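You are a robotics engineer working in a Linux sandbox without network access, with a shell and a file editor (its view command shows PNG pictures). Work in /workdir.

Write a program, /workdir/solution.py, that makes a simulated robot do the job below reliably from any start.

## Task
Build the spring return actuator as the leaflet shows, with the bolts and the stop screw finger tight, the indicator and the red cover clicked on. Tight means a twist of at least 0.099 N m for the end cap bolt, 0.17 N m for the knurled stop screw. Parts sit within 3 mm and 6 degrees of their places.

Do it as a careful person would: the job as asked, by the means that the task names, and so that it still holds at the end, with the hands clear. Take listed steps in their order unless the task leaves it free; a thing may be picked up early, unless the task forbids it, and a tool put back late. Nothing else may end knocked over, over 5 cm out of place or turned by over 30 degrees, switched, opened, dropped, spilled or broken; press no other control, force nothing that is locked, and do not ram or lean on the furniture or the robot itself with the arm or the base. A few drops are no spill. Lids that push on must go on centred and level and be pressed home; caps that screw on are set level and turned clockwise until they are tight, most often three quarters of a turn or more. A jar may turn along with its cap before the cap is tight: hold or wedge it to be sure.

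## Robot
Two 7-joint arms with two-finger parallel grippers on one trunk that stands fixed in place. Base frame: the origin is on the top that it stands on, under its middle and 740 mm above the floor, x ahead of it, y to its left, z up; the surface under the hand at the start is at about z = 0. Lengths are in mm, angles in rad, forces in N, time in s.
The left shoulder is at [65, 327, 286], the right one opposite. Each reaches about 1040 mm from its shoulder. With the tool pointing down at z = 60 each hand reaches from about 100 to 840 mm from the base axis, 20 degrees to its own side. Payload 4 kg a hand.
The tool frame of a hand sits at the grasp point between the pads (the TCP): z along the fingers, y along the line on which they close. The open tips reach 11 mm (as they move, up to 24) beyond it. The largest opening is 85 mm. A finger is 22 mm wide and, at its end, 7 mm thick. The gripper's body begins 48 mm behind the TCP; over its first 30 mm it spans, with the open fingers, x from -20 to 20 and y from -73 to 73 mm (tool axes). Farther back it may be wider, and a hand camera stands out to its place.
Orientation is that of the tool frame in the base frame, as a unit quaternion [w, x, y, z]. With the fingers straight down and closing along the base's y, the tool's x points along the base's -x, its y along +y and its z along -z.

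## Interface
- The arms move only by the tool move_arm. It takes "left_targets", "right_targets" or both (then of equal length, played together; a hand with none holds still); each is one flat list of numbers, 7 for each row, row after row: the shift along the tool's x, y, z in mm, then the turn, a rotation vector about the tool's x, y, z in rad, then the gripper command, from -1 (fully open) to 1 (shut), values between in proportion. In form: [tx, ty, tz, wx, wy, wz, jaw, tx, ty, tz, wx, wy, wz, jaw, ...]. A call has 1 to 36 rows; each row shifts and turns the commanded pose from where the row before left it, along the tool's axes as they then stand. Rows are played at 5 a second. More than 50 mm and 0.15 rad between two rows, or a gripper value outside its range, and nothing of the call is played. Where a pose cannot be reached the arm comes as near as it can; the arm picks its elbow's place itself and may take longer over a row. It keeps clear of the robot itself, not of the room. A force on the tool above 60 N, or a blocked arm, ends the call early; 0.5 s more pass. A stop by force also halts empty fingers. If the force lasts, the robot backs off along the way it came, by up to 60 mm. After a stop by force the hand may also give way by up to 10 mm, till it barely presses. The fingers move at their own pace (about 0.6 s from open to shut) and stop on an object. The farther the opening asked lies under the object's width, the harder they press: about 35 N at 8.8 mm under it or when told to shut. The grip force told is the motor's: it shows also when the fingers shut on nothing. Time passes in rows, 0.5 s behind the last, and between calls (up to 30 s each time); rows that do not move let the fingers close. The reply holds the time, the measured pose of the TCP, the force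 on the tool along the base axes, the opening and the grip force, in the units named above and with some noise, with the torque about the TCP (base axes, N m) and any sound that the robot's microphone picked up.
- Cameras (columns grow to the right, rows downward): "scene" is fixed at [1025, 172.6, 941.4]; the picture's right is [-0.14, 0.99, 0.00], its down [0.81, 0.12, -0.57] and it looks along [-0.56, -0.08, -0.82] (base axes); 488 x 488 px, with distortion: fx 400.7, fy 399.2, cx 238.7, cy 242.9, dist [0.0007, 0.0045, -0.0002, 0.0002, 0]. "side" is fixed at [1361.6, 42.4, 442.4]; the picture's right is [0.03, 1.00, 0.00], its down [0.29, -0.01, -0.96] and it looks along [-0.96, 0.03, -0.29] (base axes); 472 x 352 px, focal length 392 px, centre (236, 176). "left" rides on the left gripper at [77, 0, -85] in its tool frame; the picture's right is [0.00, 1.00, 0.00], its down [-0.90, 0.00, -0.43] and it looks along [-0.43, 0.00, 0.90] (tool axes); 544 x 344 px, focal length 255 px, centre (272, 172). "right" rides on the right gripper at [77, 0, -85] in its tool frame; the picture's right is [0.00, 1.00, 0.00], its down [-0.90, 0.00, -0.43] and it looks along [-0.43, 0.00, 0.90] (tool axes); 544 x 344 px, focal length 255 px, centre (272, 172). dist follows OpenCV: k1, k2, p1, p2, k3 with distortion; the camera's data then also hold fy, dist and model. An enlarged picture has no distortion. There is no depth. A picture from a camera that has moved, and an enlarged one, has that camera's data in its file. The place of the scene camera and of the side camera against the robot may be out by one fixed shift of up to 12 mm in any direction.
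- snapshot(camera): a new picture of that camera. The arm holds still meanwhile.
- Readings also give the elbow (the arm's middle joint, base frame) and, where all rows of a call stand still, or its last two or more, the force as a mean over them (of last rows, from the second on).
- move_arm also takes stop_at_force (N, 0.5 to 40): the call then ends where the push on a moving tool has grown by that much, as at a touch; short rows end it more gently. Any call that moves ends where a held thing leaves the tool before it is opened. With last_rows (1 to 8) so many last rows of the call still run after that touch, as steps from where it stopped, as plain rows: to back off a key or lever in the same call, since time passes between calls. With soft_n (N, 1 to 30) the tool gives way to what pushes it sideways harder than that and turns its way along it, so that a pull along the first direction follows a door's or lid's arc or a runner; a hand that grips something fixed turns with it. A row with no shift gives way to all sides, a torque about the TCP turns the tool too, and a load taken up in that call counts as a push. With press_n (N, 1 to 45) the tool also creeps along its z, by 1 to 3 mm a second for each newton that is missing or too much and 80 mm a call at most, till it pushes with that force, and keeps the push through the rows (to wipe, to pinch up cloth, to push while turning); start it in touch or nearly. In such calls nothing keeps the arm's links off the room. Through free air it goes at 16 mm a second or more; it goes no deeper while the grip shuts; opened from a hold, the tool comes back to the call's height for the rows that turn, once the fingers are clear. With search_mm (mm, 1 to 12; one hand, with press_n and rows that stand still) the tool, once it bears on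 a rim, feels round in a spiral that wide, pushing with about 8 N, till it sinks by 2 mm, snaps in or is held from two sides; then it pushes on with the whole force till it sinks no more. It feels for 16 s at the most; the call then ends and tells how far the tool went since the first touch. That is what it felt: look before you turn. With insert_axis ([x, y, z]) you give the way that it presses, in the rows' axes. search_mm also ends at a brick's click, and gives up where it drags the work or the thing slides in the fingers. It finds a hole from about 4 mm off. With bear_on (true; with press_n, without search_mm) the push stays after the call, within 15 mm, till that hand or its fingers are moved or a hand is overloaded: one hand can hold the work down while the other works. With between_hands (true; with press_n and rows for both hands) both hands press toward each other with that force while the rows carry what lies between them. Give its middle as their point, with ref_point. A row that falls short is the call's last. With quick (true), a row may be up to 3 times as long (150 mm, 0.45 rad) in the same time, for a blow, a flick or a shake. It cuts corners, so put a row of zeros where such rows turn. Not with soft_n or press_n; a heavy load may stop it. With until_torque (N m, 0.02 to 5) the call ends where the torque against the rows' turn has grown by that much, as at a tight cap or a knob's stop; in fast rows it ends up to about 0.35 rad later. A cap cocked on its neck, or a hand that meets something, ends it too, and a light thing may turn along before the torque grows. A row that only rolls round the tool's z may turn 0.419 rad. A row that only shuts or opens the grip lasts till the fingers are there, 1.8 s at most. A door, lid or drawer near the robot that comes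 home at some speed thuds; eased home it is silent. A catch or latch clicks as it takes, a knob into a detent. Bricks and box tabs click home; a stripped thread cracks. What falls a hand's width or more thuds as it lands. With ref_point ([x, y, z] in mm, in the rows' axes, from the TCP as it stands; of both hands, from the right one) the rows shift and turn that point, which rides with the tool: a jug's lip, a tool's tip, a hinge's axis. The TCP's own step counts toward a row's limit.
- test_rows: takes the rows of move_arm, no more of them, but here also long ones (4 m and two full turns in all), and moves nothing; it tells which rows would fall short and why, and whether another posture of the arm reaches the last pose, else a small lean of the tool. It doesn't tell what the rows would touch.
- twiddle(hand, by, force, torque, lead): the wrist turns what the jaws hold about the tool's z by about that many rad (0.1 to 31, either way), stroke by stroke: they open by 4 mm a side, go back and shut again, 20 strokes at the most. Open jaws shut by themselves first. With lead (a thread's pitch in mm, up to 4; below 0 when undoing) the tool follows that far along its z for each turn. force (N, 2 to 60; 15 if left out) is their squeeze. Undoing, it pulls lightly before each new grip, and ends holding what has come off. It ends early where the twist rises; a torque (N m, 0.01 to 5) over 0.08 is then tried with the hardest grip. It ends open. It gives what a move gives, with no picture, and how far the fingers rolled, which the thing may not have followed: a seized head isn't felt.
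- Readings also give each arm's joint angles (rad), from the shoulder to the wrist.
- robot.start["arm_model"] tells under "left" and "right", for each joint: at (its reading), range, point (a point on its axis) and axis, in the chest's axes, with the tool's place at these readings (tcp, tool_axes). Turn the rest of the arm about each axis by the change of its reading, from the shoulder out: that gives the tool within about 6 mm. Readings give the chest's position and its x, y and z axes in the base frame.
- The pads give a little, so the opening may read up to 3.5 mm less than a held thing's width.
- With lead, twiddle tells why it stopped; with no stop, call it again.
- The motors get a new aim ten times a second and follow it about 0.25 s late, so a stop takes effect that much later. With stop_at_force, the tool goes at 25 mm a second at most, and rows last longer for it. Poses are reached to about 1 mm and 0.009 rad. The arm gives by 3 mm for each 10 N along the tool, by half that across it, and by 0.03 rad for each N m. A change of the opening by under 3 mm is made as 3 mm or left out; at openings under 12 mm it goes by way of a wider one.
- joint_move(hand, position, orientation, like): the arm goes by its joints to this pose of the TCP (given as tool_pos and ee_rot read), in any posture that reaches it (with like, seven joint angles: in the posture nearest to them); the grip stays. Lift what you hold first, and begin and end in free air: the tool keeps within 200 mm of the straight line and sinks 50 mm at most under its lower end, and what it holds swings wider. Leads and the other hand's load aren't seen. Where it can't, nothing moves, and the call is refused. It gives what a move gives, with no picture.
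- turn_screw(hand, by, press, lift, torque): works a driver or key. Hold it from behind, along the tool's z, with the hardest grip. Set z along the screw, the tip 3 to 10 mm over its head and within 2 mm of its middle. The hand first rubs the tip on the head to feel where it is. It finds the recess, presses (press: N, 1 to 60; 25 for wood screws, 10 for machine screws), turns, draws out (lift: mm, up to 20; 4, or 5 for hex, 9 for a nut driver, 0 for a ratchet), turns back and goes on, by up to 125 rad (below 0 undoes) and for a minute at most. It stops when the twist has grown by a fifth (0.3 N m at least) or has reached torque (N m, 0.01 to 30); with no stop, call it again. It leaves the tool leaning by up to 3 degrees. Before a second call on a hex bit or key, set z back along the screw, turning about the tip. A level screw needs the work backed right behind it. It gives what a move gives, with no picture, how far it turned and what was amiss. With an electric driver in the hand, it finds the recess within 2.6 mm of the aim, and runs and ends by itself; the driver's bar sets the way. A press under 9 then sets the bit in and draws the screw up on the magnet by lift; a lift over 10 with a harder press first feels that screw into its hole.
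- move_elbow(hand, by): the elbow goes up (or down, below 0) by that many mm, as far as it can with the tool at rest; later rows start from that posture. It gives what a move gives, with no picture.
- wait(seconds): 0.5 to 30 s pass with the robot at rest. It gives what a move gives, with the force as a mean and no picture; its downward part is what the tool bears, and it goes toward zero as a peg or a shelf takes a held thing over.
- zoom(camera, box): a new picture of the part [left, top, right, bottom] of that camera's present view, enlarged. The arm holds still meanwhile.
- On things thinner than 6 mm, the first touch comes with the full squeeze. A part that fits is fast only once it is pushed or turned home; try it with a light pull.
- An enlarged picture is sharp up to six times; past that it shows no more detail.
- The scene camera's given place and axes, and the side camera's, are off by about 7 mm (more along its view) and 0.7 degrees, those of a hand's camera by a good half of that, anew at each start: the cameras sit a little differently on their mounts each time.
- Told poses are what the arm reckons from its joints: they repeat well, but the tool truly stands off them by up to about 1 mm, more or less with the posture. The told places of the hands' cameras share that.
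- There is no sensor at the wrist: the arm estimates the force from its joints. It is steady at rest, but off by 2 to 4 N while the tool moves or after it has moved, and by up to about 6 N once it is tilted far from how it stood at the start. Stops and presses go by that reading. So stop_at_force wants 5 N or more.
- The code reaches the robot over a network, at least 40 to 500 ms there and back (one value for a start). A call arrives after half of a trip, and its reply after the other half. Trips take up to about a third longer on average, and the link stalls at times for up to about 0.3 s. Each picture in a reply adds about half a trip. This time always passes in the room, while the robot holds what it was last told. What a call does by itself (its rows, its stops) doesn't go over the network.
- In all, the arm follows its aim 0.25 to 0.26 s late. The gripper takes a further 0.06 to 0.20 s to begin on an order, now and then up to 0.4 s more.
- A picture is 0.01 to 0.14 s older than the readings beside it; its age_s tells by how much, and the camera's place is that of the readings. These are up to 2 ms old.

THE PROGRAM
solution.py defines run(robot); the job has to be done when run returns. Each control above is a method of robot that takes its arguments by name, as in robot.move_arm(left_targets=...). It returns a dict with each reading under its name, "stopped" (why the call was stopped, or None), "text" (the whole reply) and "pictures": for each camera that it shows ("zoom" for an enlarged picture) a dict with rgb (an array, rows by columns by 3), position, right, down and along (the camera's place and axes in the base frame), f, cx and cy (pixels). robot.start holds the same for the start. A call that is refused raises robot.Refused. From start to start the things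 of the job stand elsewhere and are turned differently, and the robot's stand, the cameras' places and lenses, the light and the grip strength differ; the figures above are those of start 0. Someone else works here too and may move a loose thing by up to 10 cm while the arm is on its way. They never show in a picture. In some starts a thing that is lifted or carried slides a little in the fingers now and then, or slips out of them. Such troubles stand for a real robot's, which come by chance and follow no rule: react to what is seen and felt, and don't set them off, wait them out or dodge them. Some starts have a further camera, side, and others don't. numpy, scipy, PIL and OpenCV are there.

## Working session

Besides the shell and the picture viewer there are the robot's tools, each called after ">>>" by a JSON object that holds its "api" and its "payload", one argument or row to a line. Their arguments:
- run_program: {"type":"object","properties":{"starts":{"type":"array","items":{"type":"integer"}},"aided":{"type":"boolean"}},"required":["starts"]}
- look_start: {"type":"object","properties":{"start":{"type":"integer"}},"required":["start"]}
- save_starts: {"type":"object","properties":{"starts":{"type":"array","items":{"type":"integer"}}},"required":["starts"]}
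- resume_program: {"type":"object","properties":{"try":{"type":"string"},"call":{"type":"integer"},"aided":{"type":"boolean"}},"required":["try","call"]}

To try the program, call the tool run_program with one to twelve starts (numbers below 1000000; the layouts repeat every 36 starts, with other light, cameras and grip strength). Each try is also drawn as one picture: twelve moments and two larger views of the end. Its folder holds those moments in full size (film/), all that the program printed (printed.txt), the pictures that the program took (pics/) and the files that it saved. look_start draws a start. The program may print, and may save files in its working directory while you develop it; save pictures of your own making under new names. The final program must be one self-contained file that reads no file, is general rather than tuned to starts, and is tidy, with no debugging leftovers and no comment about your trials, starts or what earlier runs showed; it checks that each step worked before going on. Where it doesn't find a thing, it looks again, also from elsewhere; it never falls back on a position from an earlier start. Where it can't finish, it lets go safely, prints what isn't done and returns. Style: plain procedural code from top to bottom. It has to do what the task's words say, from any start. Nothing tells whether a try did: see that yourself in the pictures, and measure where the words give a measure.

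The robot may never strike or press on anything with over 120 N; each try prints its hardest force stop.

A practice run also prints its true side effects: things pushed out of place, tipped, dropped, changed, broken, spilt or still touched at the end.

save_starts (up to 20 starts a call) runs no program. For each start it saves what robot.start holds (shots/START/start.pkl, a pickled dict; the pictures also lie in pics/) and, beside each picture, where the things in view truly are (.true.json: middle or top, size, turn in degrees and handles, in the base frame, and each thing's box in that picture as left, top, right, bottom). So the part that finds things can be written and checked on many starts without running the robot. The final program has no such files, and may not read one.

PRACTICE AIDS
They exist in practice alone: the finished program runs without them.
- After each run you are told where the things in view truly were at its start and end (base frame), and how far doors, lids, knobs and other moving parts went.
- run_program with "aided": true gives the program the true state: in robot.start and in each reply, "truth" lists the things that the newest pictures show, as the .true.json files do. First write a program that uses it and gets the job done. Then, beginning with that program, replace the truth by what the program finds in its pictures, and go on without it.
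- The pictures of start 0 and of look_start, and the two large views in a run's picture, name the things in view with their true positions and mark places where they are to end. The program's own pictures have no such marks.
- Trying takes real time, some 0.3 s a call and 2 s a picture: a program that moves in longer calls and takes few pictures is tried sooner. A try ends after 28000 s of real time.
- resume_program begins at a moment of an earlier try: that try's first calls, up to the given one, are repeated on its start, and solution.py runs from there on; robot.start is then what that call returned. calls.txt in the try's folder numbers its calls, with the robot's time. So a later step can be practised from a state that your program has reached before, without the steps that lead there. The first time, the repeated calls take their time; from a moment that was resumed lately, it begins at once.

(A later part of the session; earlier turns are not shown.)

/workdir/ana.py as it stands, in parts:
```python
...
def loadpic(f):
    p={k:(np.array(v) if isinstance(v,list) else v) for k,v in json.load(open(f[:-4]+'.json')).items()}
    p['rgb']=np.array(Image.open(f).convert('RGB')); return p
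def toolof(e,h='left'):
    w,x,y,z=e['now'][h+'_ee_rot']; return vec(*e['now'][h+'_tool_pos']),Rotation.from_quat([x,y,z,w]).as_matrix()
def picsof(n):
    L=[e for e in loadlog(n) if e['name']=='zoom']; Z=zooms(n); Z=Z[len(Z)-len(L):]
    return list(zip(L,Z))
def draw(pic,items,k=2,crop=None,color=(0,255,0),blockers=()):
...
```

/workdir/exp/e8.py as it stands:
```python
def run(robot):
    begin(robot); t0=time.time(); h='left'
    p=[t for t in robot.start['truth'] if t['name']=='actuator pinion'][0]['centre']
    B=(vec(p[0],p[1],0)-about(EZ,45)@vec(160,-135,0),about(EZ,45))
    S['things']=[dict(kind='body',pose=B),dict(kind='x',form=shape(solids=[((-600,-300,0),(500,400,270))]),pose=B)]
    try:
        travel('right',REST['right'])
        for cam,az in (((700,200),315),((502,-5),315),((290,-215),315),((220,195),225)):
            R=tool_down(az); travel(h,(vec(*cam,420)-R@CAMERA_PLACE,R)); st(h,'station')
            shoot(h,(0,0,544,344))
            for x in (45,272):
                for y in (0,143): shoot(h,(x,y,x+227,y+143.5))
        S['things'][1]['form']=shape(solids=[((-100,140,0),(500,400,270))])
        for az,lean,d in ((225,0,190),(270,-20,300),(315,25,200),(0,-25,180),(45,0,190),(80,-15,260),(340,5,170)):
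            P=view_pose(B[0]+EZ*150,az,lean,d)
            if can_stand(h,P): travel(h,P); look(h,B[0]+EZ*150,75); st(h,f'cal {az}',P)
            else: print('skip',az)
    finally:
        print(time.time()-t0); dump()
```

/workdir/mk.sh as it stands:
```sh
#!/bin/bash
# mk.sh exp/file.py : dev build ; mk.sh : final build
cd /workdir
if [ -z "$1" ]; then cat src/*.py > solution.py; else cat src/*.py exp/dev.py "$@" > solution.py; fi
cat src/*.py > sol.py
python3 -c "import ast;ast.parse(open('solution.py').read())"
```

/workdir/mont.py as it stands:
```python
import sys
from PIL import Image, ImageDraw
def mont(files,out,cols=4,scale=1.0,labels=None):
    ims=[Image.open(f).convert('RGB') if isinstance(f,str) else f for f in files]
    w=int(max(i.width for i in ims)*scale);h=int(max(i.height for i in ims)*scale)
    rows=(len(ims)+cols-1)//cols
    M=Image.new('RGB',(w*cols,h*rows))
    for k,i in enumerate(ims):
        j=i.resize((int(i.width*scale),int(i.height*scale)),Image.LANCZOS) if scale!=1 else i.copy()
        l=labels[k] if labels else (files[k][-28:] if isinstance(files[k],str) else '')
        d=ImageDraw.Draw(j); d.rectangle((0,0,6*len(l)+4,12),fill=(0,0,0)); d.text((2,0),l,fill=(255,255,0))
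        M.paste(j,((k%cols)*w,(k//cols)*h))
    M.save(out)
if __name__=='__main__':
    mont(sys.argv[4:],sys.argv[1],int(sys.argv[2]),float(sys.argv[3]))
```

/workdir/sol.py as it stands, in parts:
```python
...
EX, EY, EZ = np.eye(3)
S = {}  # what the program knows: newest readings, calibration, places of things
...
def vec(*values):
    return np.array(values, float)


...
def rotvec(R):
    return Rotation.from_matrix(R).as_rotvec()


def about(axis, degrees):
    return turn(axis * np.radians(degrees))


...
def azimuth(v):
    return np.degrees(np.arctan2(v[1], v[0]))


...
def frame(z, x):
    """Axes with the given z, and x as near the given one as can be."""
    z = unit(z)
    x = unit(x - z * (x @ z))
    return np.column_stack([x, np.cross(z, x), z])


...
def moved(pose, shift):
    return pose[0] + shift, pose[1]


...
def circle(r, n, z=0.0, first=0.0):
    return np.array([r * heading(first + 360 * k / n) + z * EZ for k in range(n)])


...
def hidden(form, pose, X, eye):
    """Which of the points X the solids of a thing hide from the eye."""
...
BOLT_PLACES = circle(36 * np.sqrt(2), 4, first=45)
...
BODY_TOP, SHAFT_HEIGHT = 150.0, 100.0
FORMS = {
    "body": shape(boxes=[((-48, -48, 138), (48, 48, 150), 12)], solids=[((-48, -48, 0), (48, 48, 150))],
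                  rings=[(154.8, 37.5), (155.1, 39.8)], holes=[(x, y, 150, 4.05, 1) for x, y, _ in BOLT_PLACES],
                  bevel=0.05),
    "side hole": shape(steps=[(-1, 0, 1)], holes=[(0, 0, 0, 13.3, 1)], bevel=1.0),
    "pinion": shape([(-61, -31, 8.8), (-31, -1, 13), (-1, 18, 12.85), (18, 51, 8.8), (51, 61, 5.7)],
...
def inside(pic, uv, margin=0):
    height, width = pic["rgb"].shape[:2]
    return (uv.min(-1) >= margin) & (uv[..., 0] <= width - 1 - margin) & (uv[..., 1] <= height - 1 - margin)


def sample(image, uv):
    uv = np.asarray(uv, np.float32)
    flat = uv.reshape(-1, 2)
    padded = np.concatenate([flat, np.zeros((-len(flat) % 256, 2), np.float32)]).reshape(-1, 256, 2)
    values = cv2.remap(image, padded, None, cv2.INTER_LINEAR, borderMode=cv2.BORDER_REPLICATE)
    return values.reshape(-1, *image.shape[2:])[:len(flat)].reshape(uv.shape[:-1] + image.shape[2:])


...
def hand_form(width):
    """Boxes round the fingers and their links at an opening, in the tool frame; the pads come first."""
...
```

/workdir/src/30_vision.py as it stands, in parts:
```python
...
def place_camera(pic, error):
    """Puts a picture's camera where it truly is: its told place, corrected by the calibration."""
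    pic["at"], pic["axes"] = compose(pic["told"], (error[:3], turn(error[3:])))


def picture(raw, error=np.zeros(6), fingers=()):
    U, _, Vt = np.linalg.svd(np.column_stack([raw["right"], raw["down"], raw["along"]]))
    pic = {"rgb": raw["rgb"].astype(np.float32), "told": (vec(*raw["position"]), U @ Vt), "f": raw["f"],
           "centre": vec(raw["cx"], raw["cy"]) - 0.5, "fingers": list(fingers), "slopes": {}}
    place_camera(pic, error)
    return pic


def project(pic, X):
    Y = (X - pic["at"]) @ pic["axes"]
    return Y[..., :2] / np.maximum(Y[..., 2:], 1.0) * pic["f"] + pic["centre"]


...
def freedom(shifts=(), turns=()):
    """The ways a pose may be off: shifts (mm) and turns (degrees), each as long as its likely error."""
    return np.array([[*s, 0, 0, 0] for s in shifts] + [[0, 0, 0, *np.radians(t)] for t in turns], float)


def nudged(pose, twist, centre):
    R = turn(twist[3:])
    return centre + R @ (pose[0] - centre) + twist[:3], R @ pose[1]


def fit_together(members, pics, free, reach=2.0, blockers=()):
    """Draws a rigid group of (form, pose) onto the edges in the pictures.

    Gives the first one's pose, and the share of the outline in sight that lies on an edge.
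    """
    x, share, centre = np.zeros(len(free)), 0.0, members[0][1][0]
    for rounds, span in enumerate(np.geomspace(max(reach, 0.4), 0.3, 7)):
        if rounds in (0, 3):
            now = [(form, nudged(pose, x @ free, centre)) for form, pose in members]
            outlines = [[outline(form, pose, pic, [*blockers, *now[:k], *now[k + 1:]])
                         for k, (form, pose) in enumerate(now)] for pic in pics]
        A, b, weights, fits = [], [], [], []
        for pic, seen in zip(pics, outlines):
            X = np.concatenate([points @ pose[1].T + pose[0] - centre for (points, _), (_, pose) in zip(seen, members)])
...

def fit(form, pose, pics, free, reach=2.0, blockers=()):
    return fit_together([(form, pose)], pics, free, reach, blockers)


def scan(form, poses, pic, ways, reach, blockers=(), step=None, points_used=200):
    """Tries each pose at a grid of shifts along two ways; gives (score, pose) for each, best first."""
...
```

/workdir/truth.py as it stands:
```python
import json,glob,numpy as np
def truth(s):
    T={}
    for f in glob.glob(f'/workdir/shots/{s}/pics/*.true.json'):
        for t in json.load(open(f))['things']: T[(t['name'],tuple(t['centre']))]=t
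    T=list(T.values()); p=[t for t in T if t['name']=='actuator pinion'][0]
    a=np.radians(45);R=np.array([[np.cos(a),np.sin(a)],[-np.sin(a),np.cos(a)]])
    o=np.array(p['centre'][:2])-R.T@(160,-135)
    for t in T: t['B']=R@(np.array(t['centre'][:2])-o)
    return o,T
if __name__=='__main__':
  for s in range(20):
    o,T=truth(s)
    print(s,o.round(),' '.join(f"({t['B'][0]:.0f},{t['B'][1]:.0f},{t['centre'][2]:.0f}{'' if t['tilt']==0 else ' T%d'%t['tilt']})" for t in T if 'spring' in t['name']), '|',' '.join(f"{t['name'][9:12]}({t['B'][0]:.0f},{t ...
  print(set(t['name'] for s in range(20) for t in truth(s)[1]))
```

View /workdir/v/a.png

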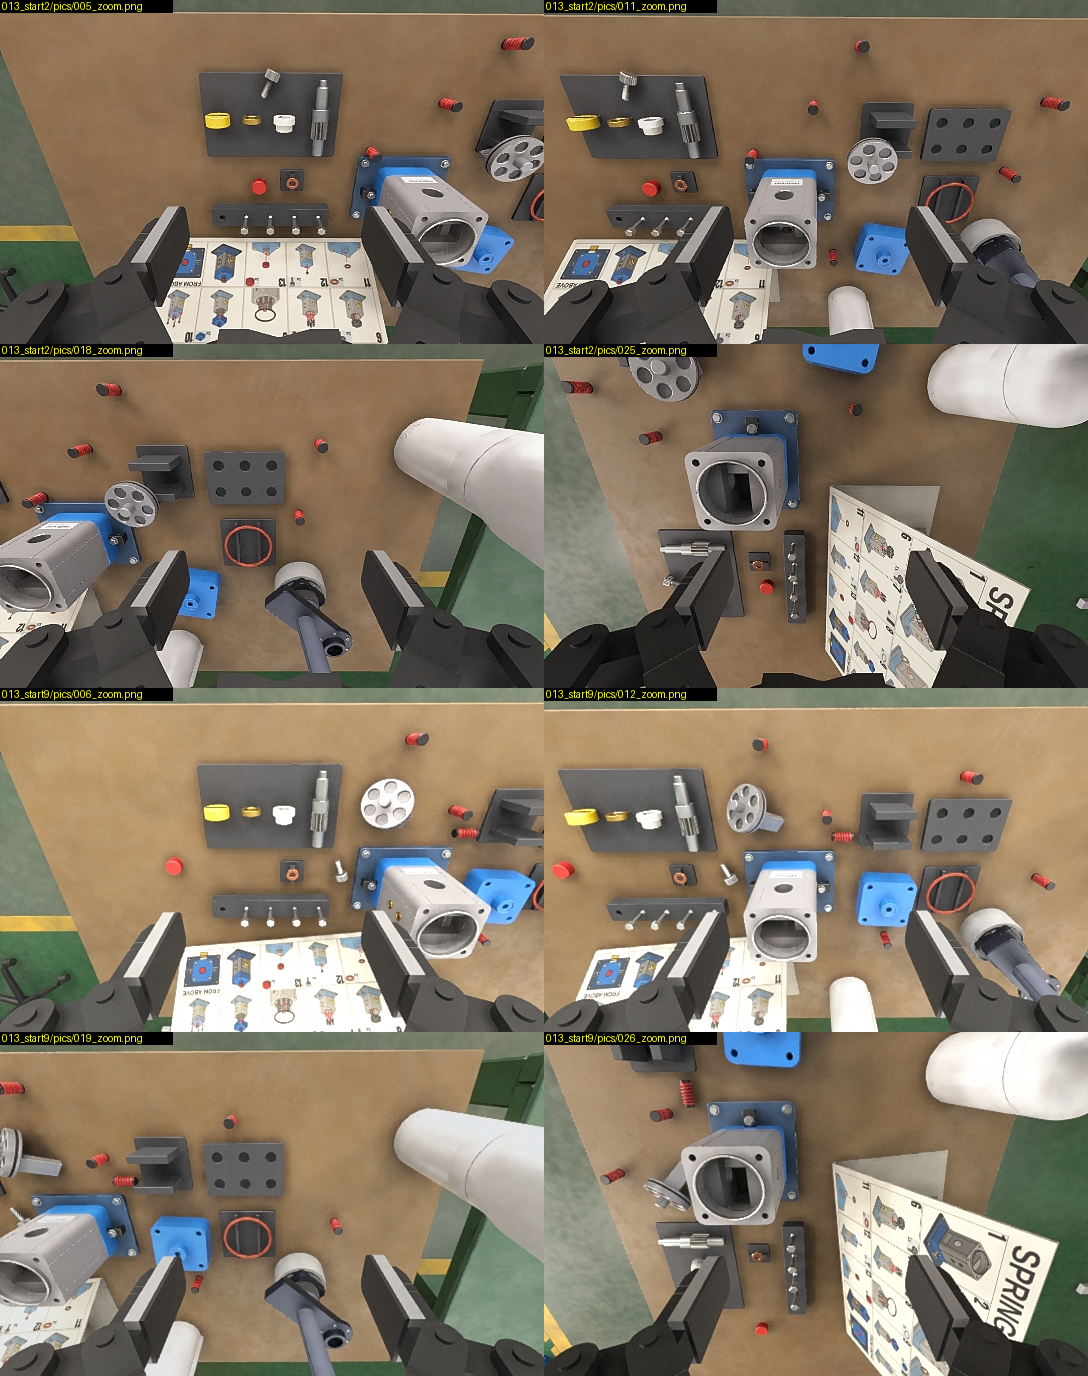

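```bash
cd /workdir && python3 -c "
from ana import *
fs=[f'shots/{s}/pics/000_scene.png' for s in range(20)]
mont(fs,'v/a.png',5,0.72,[str(s) for s in range(20)])
"
```

```text
(no output)
```

View /workdir/v/a.png

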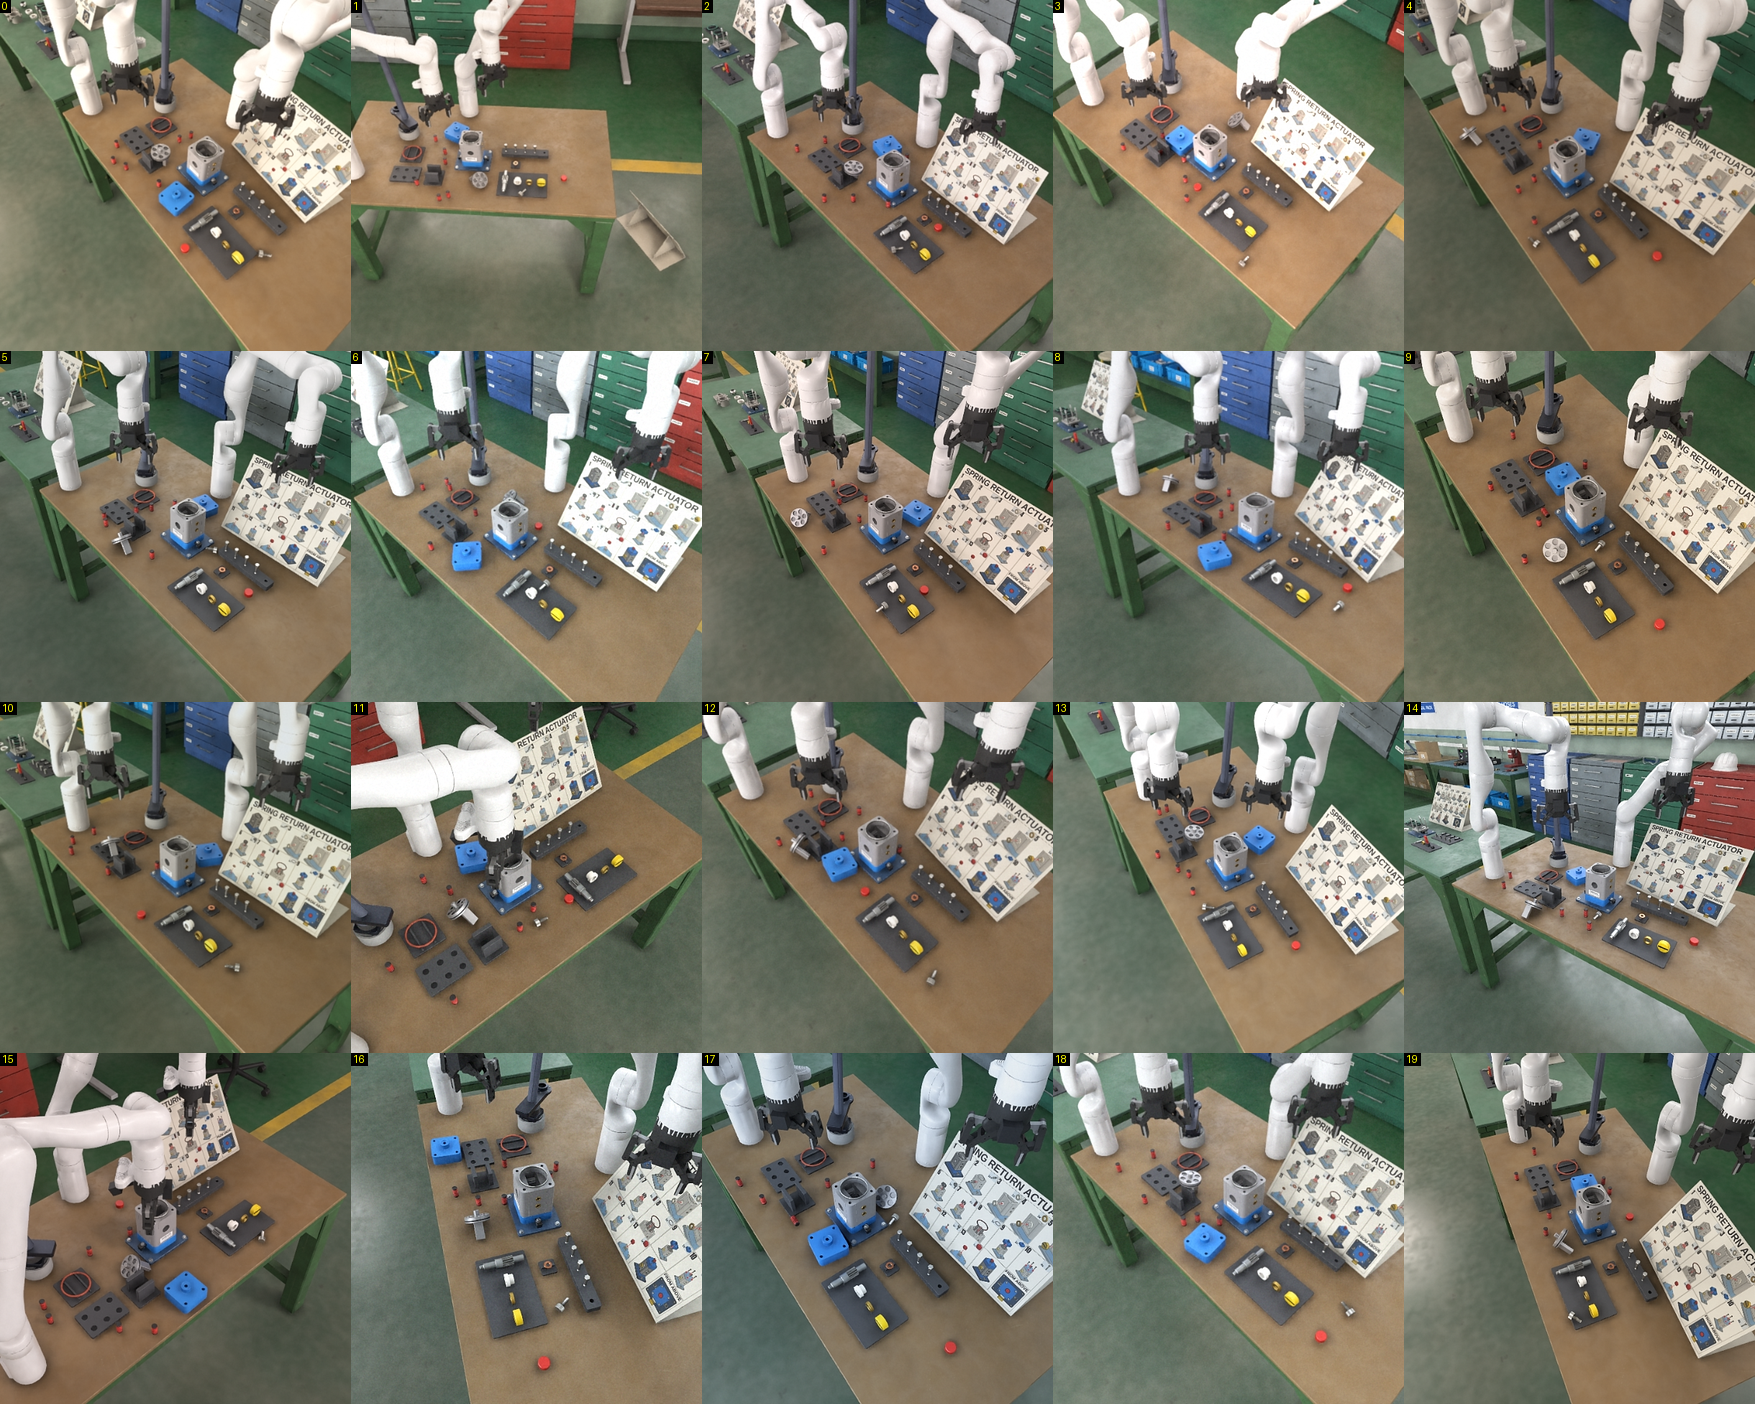

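```bash
cd /workdir && cat > src/50_find.py <<'E'


# ---------------------------------------------------------------- finding things

def adjust_camera(hand, pics):
    """Finds the body and the error of a hand's camera from pictures of the body's top."""
    body, marks = S["body"], np.concatenate([BOLT_PLACES + BODY_TOP * EZ, circle(39, 4, BODY_TOP + 5)])
    seen = []
    for pic in pics:
        top = moved(body["pose"], BODY_TOP * EZ)
        rough = scan(FORMS["body"], [body["pose"]], pic, (EX, EY), 12)[0][1]
        pose, share = fit(FORMS["body"], rough, [pic], freedom(np.eye(3) * 3, np.eye(3) * 1.5), 2.5,
                          centre=top[0])
        if share > 0.45:
            seen.append((pic, project(pic, marks @ pose[1].T + pose[0])))
    if len(seen) < 4:
        return False

    def misfit(x):
        pose = nudged(body["pose"], vec(*x[6:9], 0, 0, x[9]), body["pose"][0])
        errors = [x[:3] / 3, x[3:6] / 0.008, x[6:9] / (20 if hand == "left" else 1)]
        for pic, uv in seen:
            place_camera(pic, x[:6])
            off = (project(pic, marks @ pose[1].T + pose[0]) - uv) * np.linalg.norm(top[0] - pic["at"]) / pic["f"]
            errors += [off.mean(0) / 0.25, (off - off.mean(0)).ravel() / 0.08]
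        return np.concatenate(errors)

    x = least_squares(misfit, np.concatenate([S["camera_error"][hand], np.zeros(4)]), loss="soft_l1",
                      x_scale=vec(1, 1, 1, 0.005, 0.005, 0.005, 1, 1, 1, 0.005)).x
    S["dbg"] = misfit(x), len(seen)
    S["camera_error"][hand] = x[:6]
    body["pose"] = nudged(body["pose"], vec(*x[6:9], 0, 0, x[9]), body["pose"][0])
    S["bench"] = body["pose"][0][2]
    return True
E
python3 - <<'E'
import re
p='/workdir/src/30_vision.py'; s=open(p).read()
s=s.replace('def fit_together(members, pics, free, reach=2.0, blockers=()):','def fit_together(members, pics, free, reach=2.0, blockers=(), centre=None):')
s=s.replace('x, share, centre = np.zeros(len(free)), 0.0, members[0][1][0]','x, share, centre = np.zeros(len(free)), 0.0, members[0][1][0] if centre is None else centre')
s=s.replace('''def fit(form, pose, pics, free, reach=2.0, blockers=()):
    return fit_together([(form, pose)], pics, free, reach, blockers)''','''def fit(form, pose, pics, free, reach=2.0, blockers=(), centre=None):
    return fit_together([(form, pose)], pics, free, reach, blockers, centre)''')
open(p,'w').write(s)
E
./mk.sh exp/e8.py
cat > off.py <<'E'
from ana import *
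from truth import truth
import time
STARTS=(1,2,3,8,9,11,12,17,19)
def load(s,run='013',err=np.zeros(6)):
    P=[]
    for e,f in picsof(f'/workdir/runs/{run}_start{s}'):
        p=picture(loadpic(f),err,[(hand_form(round(e['now']['left_width'])),toolof(e))]); p['hand']='left'; P.append(p)
    return P
def cal(s):
    P=load(s); o,T=truth(s); S.clear()
    S.update(body=dict(kind='body',pose=(vec(*o,0)+vec(3,-4,0),about(EZ,47))),camera_error={'left':np.zeros(6)})
    ok=adjust_camera('left',P[20:])
    for p in P: place_camera(p,S['camera_error']['left'])
    return P,o,T
if __name__=='__main__':
  for s in STARTS:
    t=time.time(); P,o,T=cal(s); b=S['body']['pose']; e=S['camera_error']['left']
    print(s,b[0]-vec(*o,0),round(azimuth(b[1][:,0]),2),e[:3],np.degrees(e[3:]),S['dbg'][1],np.sqrt(np.mean(S['dbg'][0][9:]**2)).round(2),round(time.time()-t,1))
E
python3 off.py
```

```text
1 [-0.88  0.57  1.22] 45.85 [-4.89 -1.75  1.26] [ 0.11  0.08 -1.1 ] 7 4.86 0.5
2 [ 0.93  0.43 -6.79] 44.44 [2.26 1.32 2.18] [-0.2  -0.92  0.53] 7 3.25 0.5Traceback (most recent call last):
  File "/workdir/off.py", line 19, in <module>
    print(s,b[0]-vec(*o,0),round(azimuth(b[1][:,0]),2),e[:3],np.degrees(e[3:]),S['dbg'][1],np.sqrt(np.mean(S['dbg'][0][9:]**2)).round(2),round(time.time()-t,1))
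                                                                               ~^^^^^^^
KeyError: 'dbg'
```

```bash
cd /workdir && cat > t4.py <<'E'
from off import *
ims=[]
for s in (1,3):
    P=load(s); o,T=truth(s); body=(vec(*o,0)+vec(3,-4,0),about(EZ,47))
    for pic in P[20:26]:
        r=scan(FORMS['body'],[body],pic,(EX,EY),12)[0]
        pose,share=fit(FORMS["body"], r[1], [pic], freedom(np.eye(3) * 3, np.eye(3) * 1.5), 2.5,centre=body[0]+150*EZ)
        print(s,round(r[0],2),r[1][0]-vec(*o,0),round(share,2),pose[0]+pose[1][:,2]*150-vec(*o,0),np.degrees(rotvec(pose[1])))
        ims.append(draw(pic,[(FORMS['body'],pose)],1))
mont(ims,'v/a.png',3,1.0)
E
python3 t4.py
```

```text
1 0.66 [-0.6  3.2  0. ] 0.64 [ -0.81   3.76 149.72] [-1.55 -2.11 44.92]
1 0.7 [-4.2  3.2  0. ] 0.82 [ -4.54   2.77 153.02] [ 0.55  0.15 44.77]
1 0.6 [-7.8 -0.4  0. ] 0.59 [ -6.68  -1.15 150.49] [ 0.55  1.34 45.2 ]
1 0.57 [-3. -4.  0.] 0.86 [ -3.67  -4.41 152.8 ] [ 0.05  0.07 44.69]
1 0.62 [-0.6 -5.2  0. ] 0.89 [  1.58  -4.39 154.26] [-0.16 -0.03 44.72]
1 0.59 [ 3.  -5.2  0. ] 0.87 [  2.79  -3.62 153.72] [ 0.11 -0.06 44.74]
3 0.45 [-3.   0.8  0. ] 0.44 [ -0.78   1.84 146.81] [ 0.37 -0.32 45.16]
3 0.58 [ 1.8 -0.4  0. ] 0.48 [  1.43  -0.56 147.32] [-0.08 -0.13 46.74]
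3 0.45 [ 1.8 -5.2  0. ] 0.35 [  0.57  -4.64 149.63] [ 0.23  0.31 45.27]
3 0.39 [ 1.8 -4.   0. ] 0.45 [  0.53  -4.04 147.55] [ 0.01  0.07 44.95]
3 0.45 [1.8 3.2 0. ] 0.39 [  1.43   2.14 149.77] [-0.5  -1.18 45.56]
3 0.43 [1.8 0.8 0. ] 0.52 [  2.12   0.42 146.31] [-0.38 -1.79 45.4 ]
```

View /workdir/v/a.png

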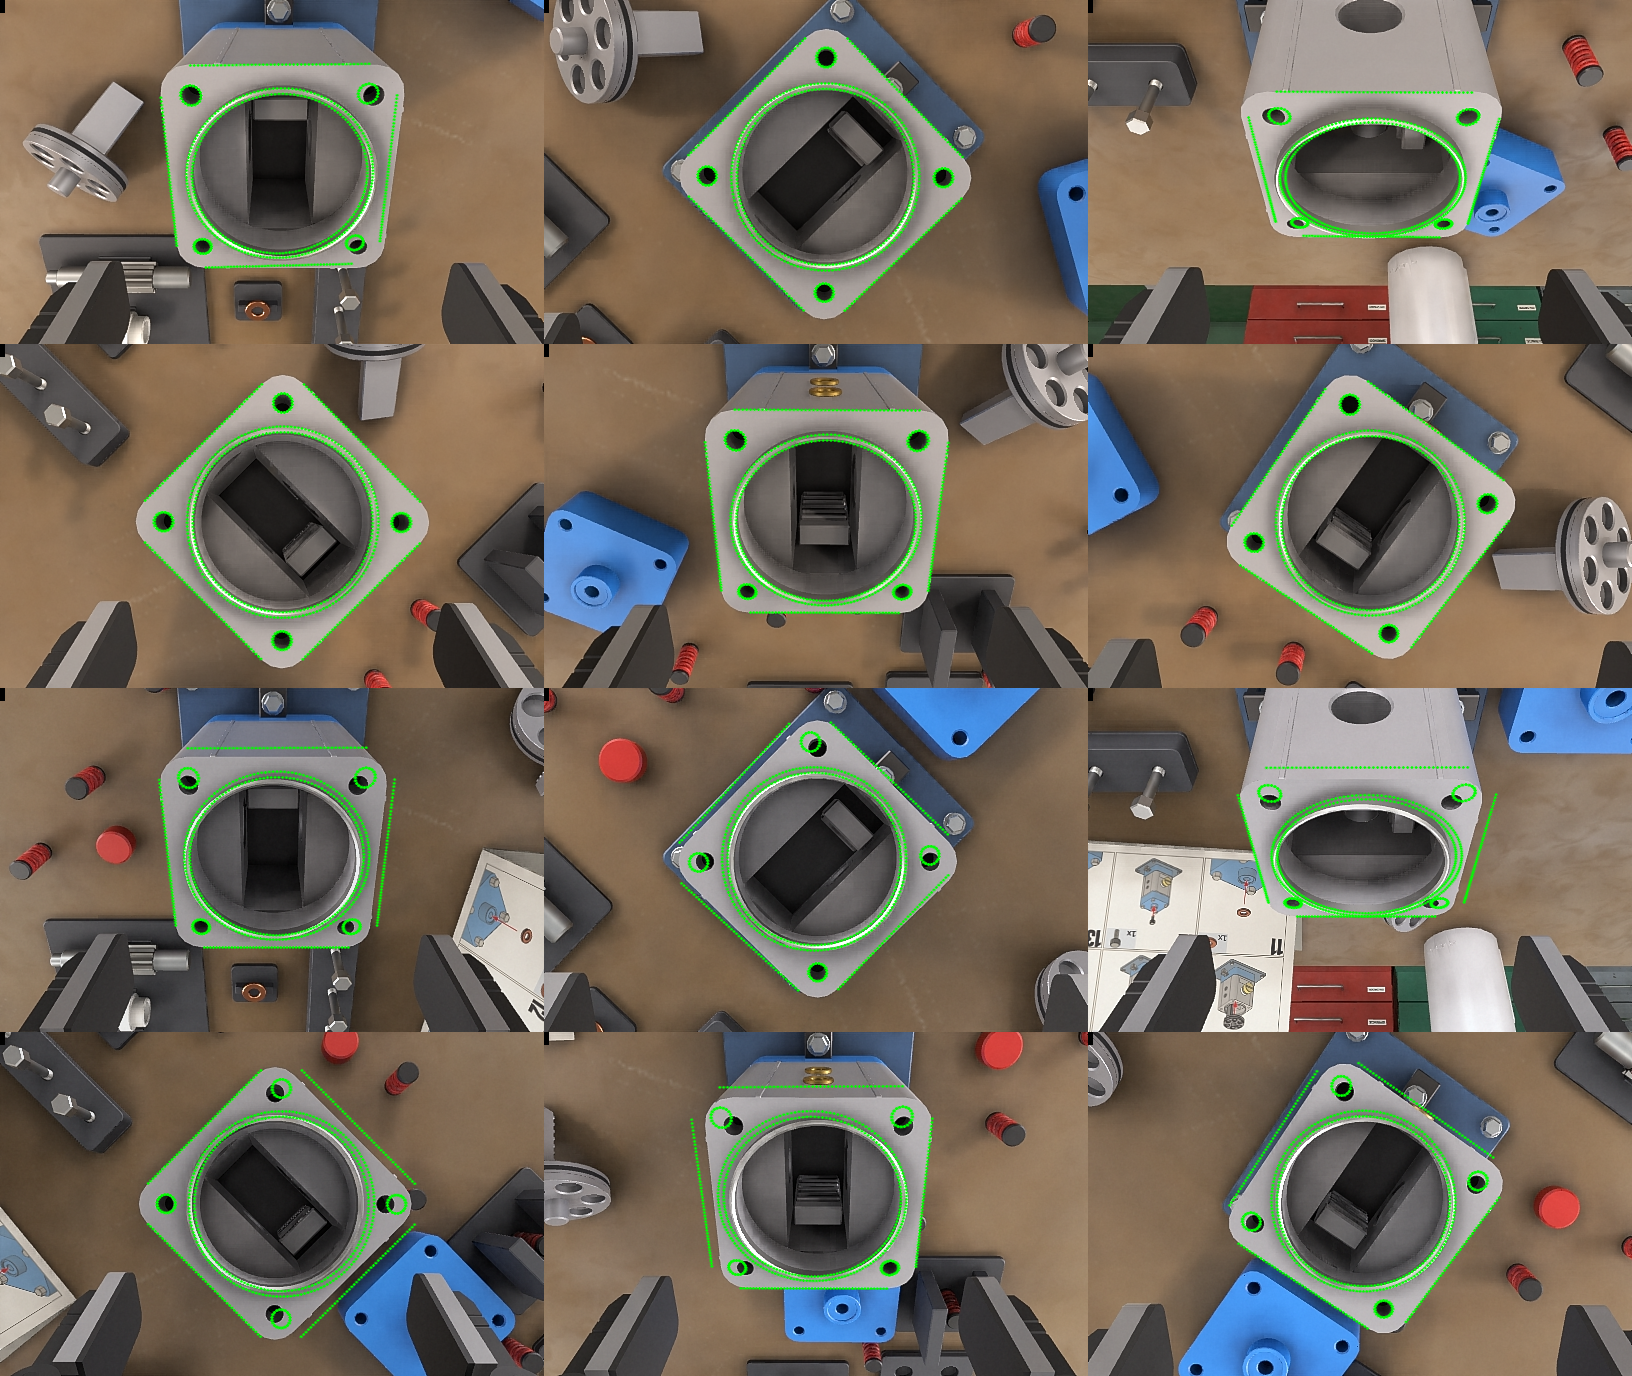

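```bash
cd /workdir && python3 - <<'E'
p='/workdir/src/50_find.py'; s=open(p).read()
s=s.replace('''        top = moved(body["pose"], BODY_TOP * EZ)
        rough = scan(FORMS["body"], [body["pose"]], pic, (EX, EY), 12)[0][1]
        pose, share = fit(FORMS["body"], rough, [pic], freedom(np.eye(3) * 3, np.eye(3) * 1.5), 2.5,
                          centre=top[0])
        if share > 0.45:''','''        sight = frame(top - pic["at"], EX + 0.1 * EY)
        tries = [moved(body["pose"], sight[:, 2] * depth) for depth in range(-20, 21, 4)]
        pose = scan(FORMS["body"], tries, pic, sight.T, 14)[0][1]
        for reach in (3.0, 1.2):
            pose, share = fit(FORMS["body"], pose, [pic], freedom(np.eye(3) * 4, np.eye(3) * 1.5), reach, centre=top)
        if share > 0.65:''').replace('''    seen = []
''','''    seen, top = [], body["pose"][0] + BODY_TOP * EZ
''').replace('top[0] - pic','top - pic').replace('x[:3] / 3,','x[:3] / 4,')
open(p,'w').write(s)
E
./mk.sh exp/e8.py; python3 off.py
```

```text
1 [-0.45 -0.31  0.08] 44.94 [-3.39 -2.54  2.79] [ 0.15 -0.13 -0.23] 7 0.58 1.2
2 [-0.31  0.29 -0.06] 44.72 [-1.38  4.08 -4.82] [-0.01 -0.06  0.25] 7 0.46 1.2
3 [ 1.08 -0.05 -0.43] 44.98 [-0.72 -0.37 -9.94] [-0.03 -0.15 -0.04] 7 0.45 1.2
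8 [ 0.35  0.43 -0.49] 44.86 [-4.26 -0.27  5.15] [-0.14  0.33  0.52] 7 0.35 1.2
9 [-1.09  0.3   0.08] 45.13 [-0.66 -3.04 -2.42] [-0.07  0.14  0.31] 7 0.61 1.2
11 [-0.16  0.85 -0.27] 45.19 [-0.41 -0.83  1.16] [-0.28  0.3   0.25] 7 0.72 1.2
12 [0.53 0.22 0.1 ] 44.79 [ 3.98 -0.72 -1.85] [-0.14 -0.23  0.07] 7 0.82 1.2
17 [ 1.08 -0.26  0.39] 45.01 [0.84 1.39 3.3 ] [ 0.45  0.03 -0.02] 6 1.55 1.2
19 [ 0.28 -0.69 -0.46] 44.9 [ 1.64 -3.34 -1.25] [ 0.32  0.03 -0.16] 7 0.47 1.2
```

```bash
cd /workdir && cat > t5.py <<'E'
from off import *
rows=[]
for s in STARTS:
    P,o,T=cal(s)
    B=S['body']['pose']
    def col(pts,pics):
        out=[]
        for p in pics:
            X=np.array(pts,float)@B[1].T+B[0]; uv=project(p,X); ok=inside(p,uv,3)&~hidden(*p['fingers'][0],X,p['at'])&~hidden(FORMS['body'],B,X,p['at'])
            if ok.any(): out.append(np.median(sample(p['rgb'],uv[ok]),0))
        return np.array(out)
    g=[(u,v,0) for u in range(-450,450,30) for v in range(-250,30,30)]
    c=col(g,P[:20]); tab=np.median(c,0)
    print(s,'table',tab,'range',c.sum(1).min(),c.sum(1).max(), 'tray',np.median(col([(200,-80,6),(300,-80,6),(250,-190,6),(340,-190,6)],P[:20]),0)/tab,'body',np.median(col([(44,10,150),(-44,10,150),(10,44,150)],P[:20]),0)/tab)
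    # ortho from 2nd station tiles
    im=np.zeros((520,950,3)); 
    xs=np.arange(-500,450); ys=np.arange(250,-270,-1); X=np.dstack([*np.meshgrid(xs,ys),np.full((520,950),8)])@B[1].T+B[0]
    best=np.full((520,950),1e9)
    for k,p in enumerate(P[:15]):
        if k%5==0: continue
        uv=project(p,X); d=np.linalg.norm(X-p['at'],axis=-1); ok=inside(p,uv)&(d<best)
        im[ok]=sample(p['rgb'],uv)[ok]; best[ok]=d[ok]
    rows.append(Image.fromarray(np.clip(im/tab*(150,120,90),0,255).astype(np.uint8)))
mont(rows[:8],'v/a.png',2,1.0,[str(s) for s in STARTS])
E
python3 t5.py
```

```text
1 table [140.67 112.03  87.07] range 271.36133 395.42188 tray [0.67 0.81 1.02] body [1.31 1.57 1.97]
2 table [123.77  96.19  73.72] range 246.62207 361.4375 tray [0.6  0.77 0.99] body [1.26 1.56 2.02]
3 table [133.52 110.86  87.52] range 244.50684 391.29102 tray [0.64 0.76 0.99] body [1.33 1.57 2.  ]
8 table [129.19 113.24  89.94] range 302.75928 386.94434 tray [0.69 0.78 1.01] body [1.43 1.6  2.03]
9 table [155.78 132.32  99.14] range 294.2246 451.0332 tray [0.66 0.77 1.  ] body [1.24 1.43 1.88]
11 table [158.7  131.78 103.97] range 311.68555 485.00195 tray [0.64 0.77 1.03] body [1.39 1.66 2.17]
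12 table [154.9  130.02 102.05] range 325.95068 455.146 tray [0.63 0.75 0.94] body [1.35 1.58 1.94]
17 table [135.77 120.14 106.03] range 285.60742 423.14062 tray [0.67 0.79 0.98] body [1.28 1.47 1.79]
19 table [109.91  90.14  75.78] range 222.78076 312.2588 tray [0.68 0.83 1.03] body [1.36 1.65 1.98]
```

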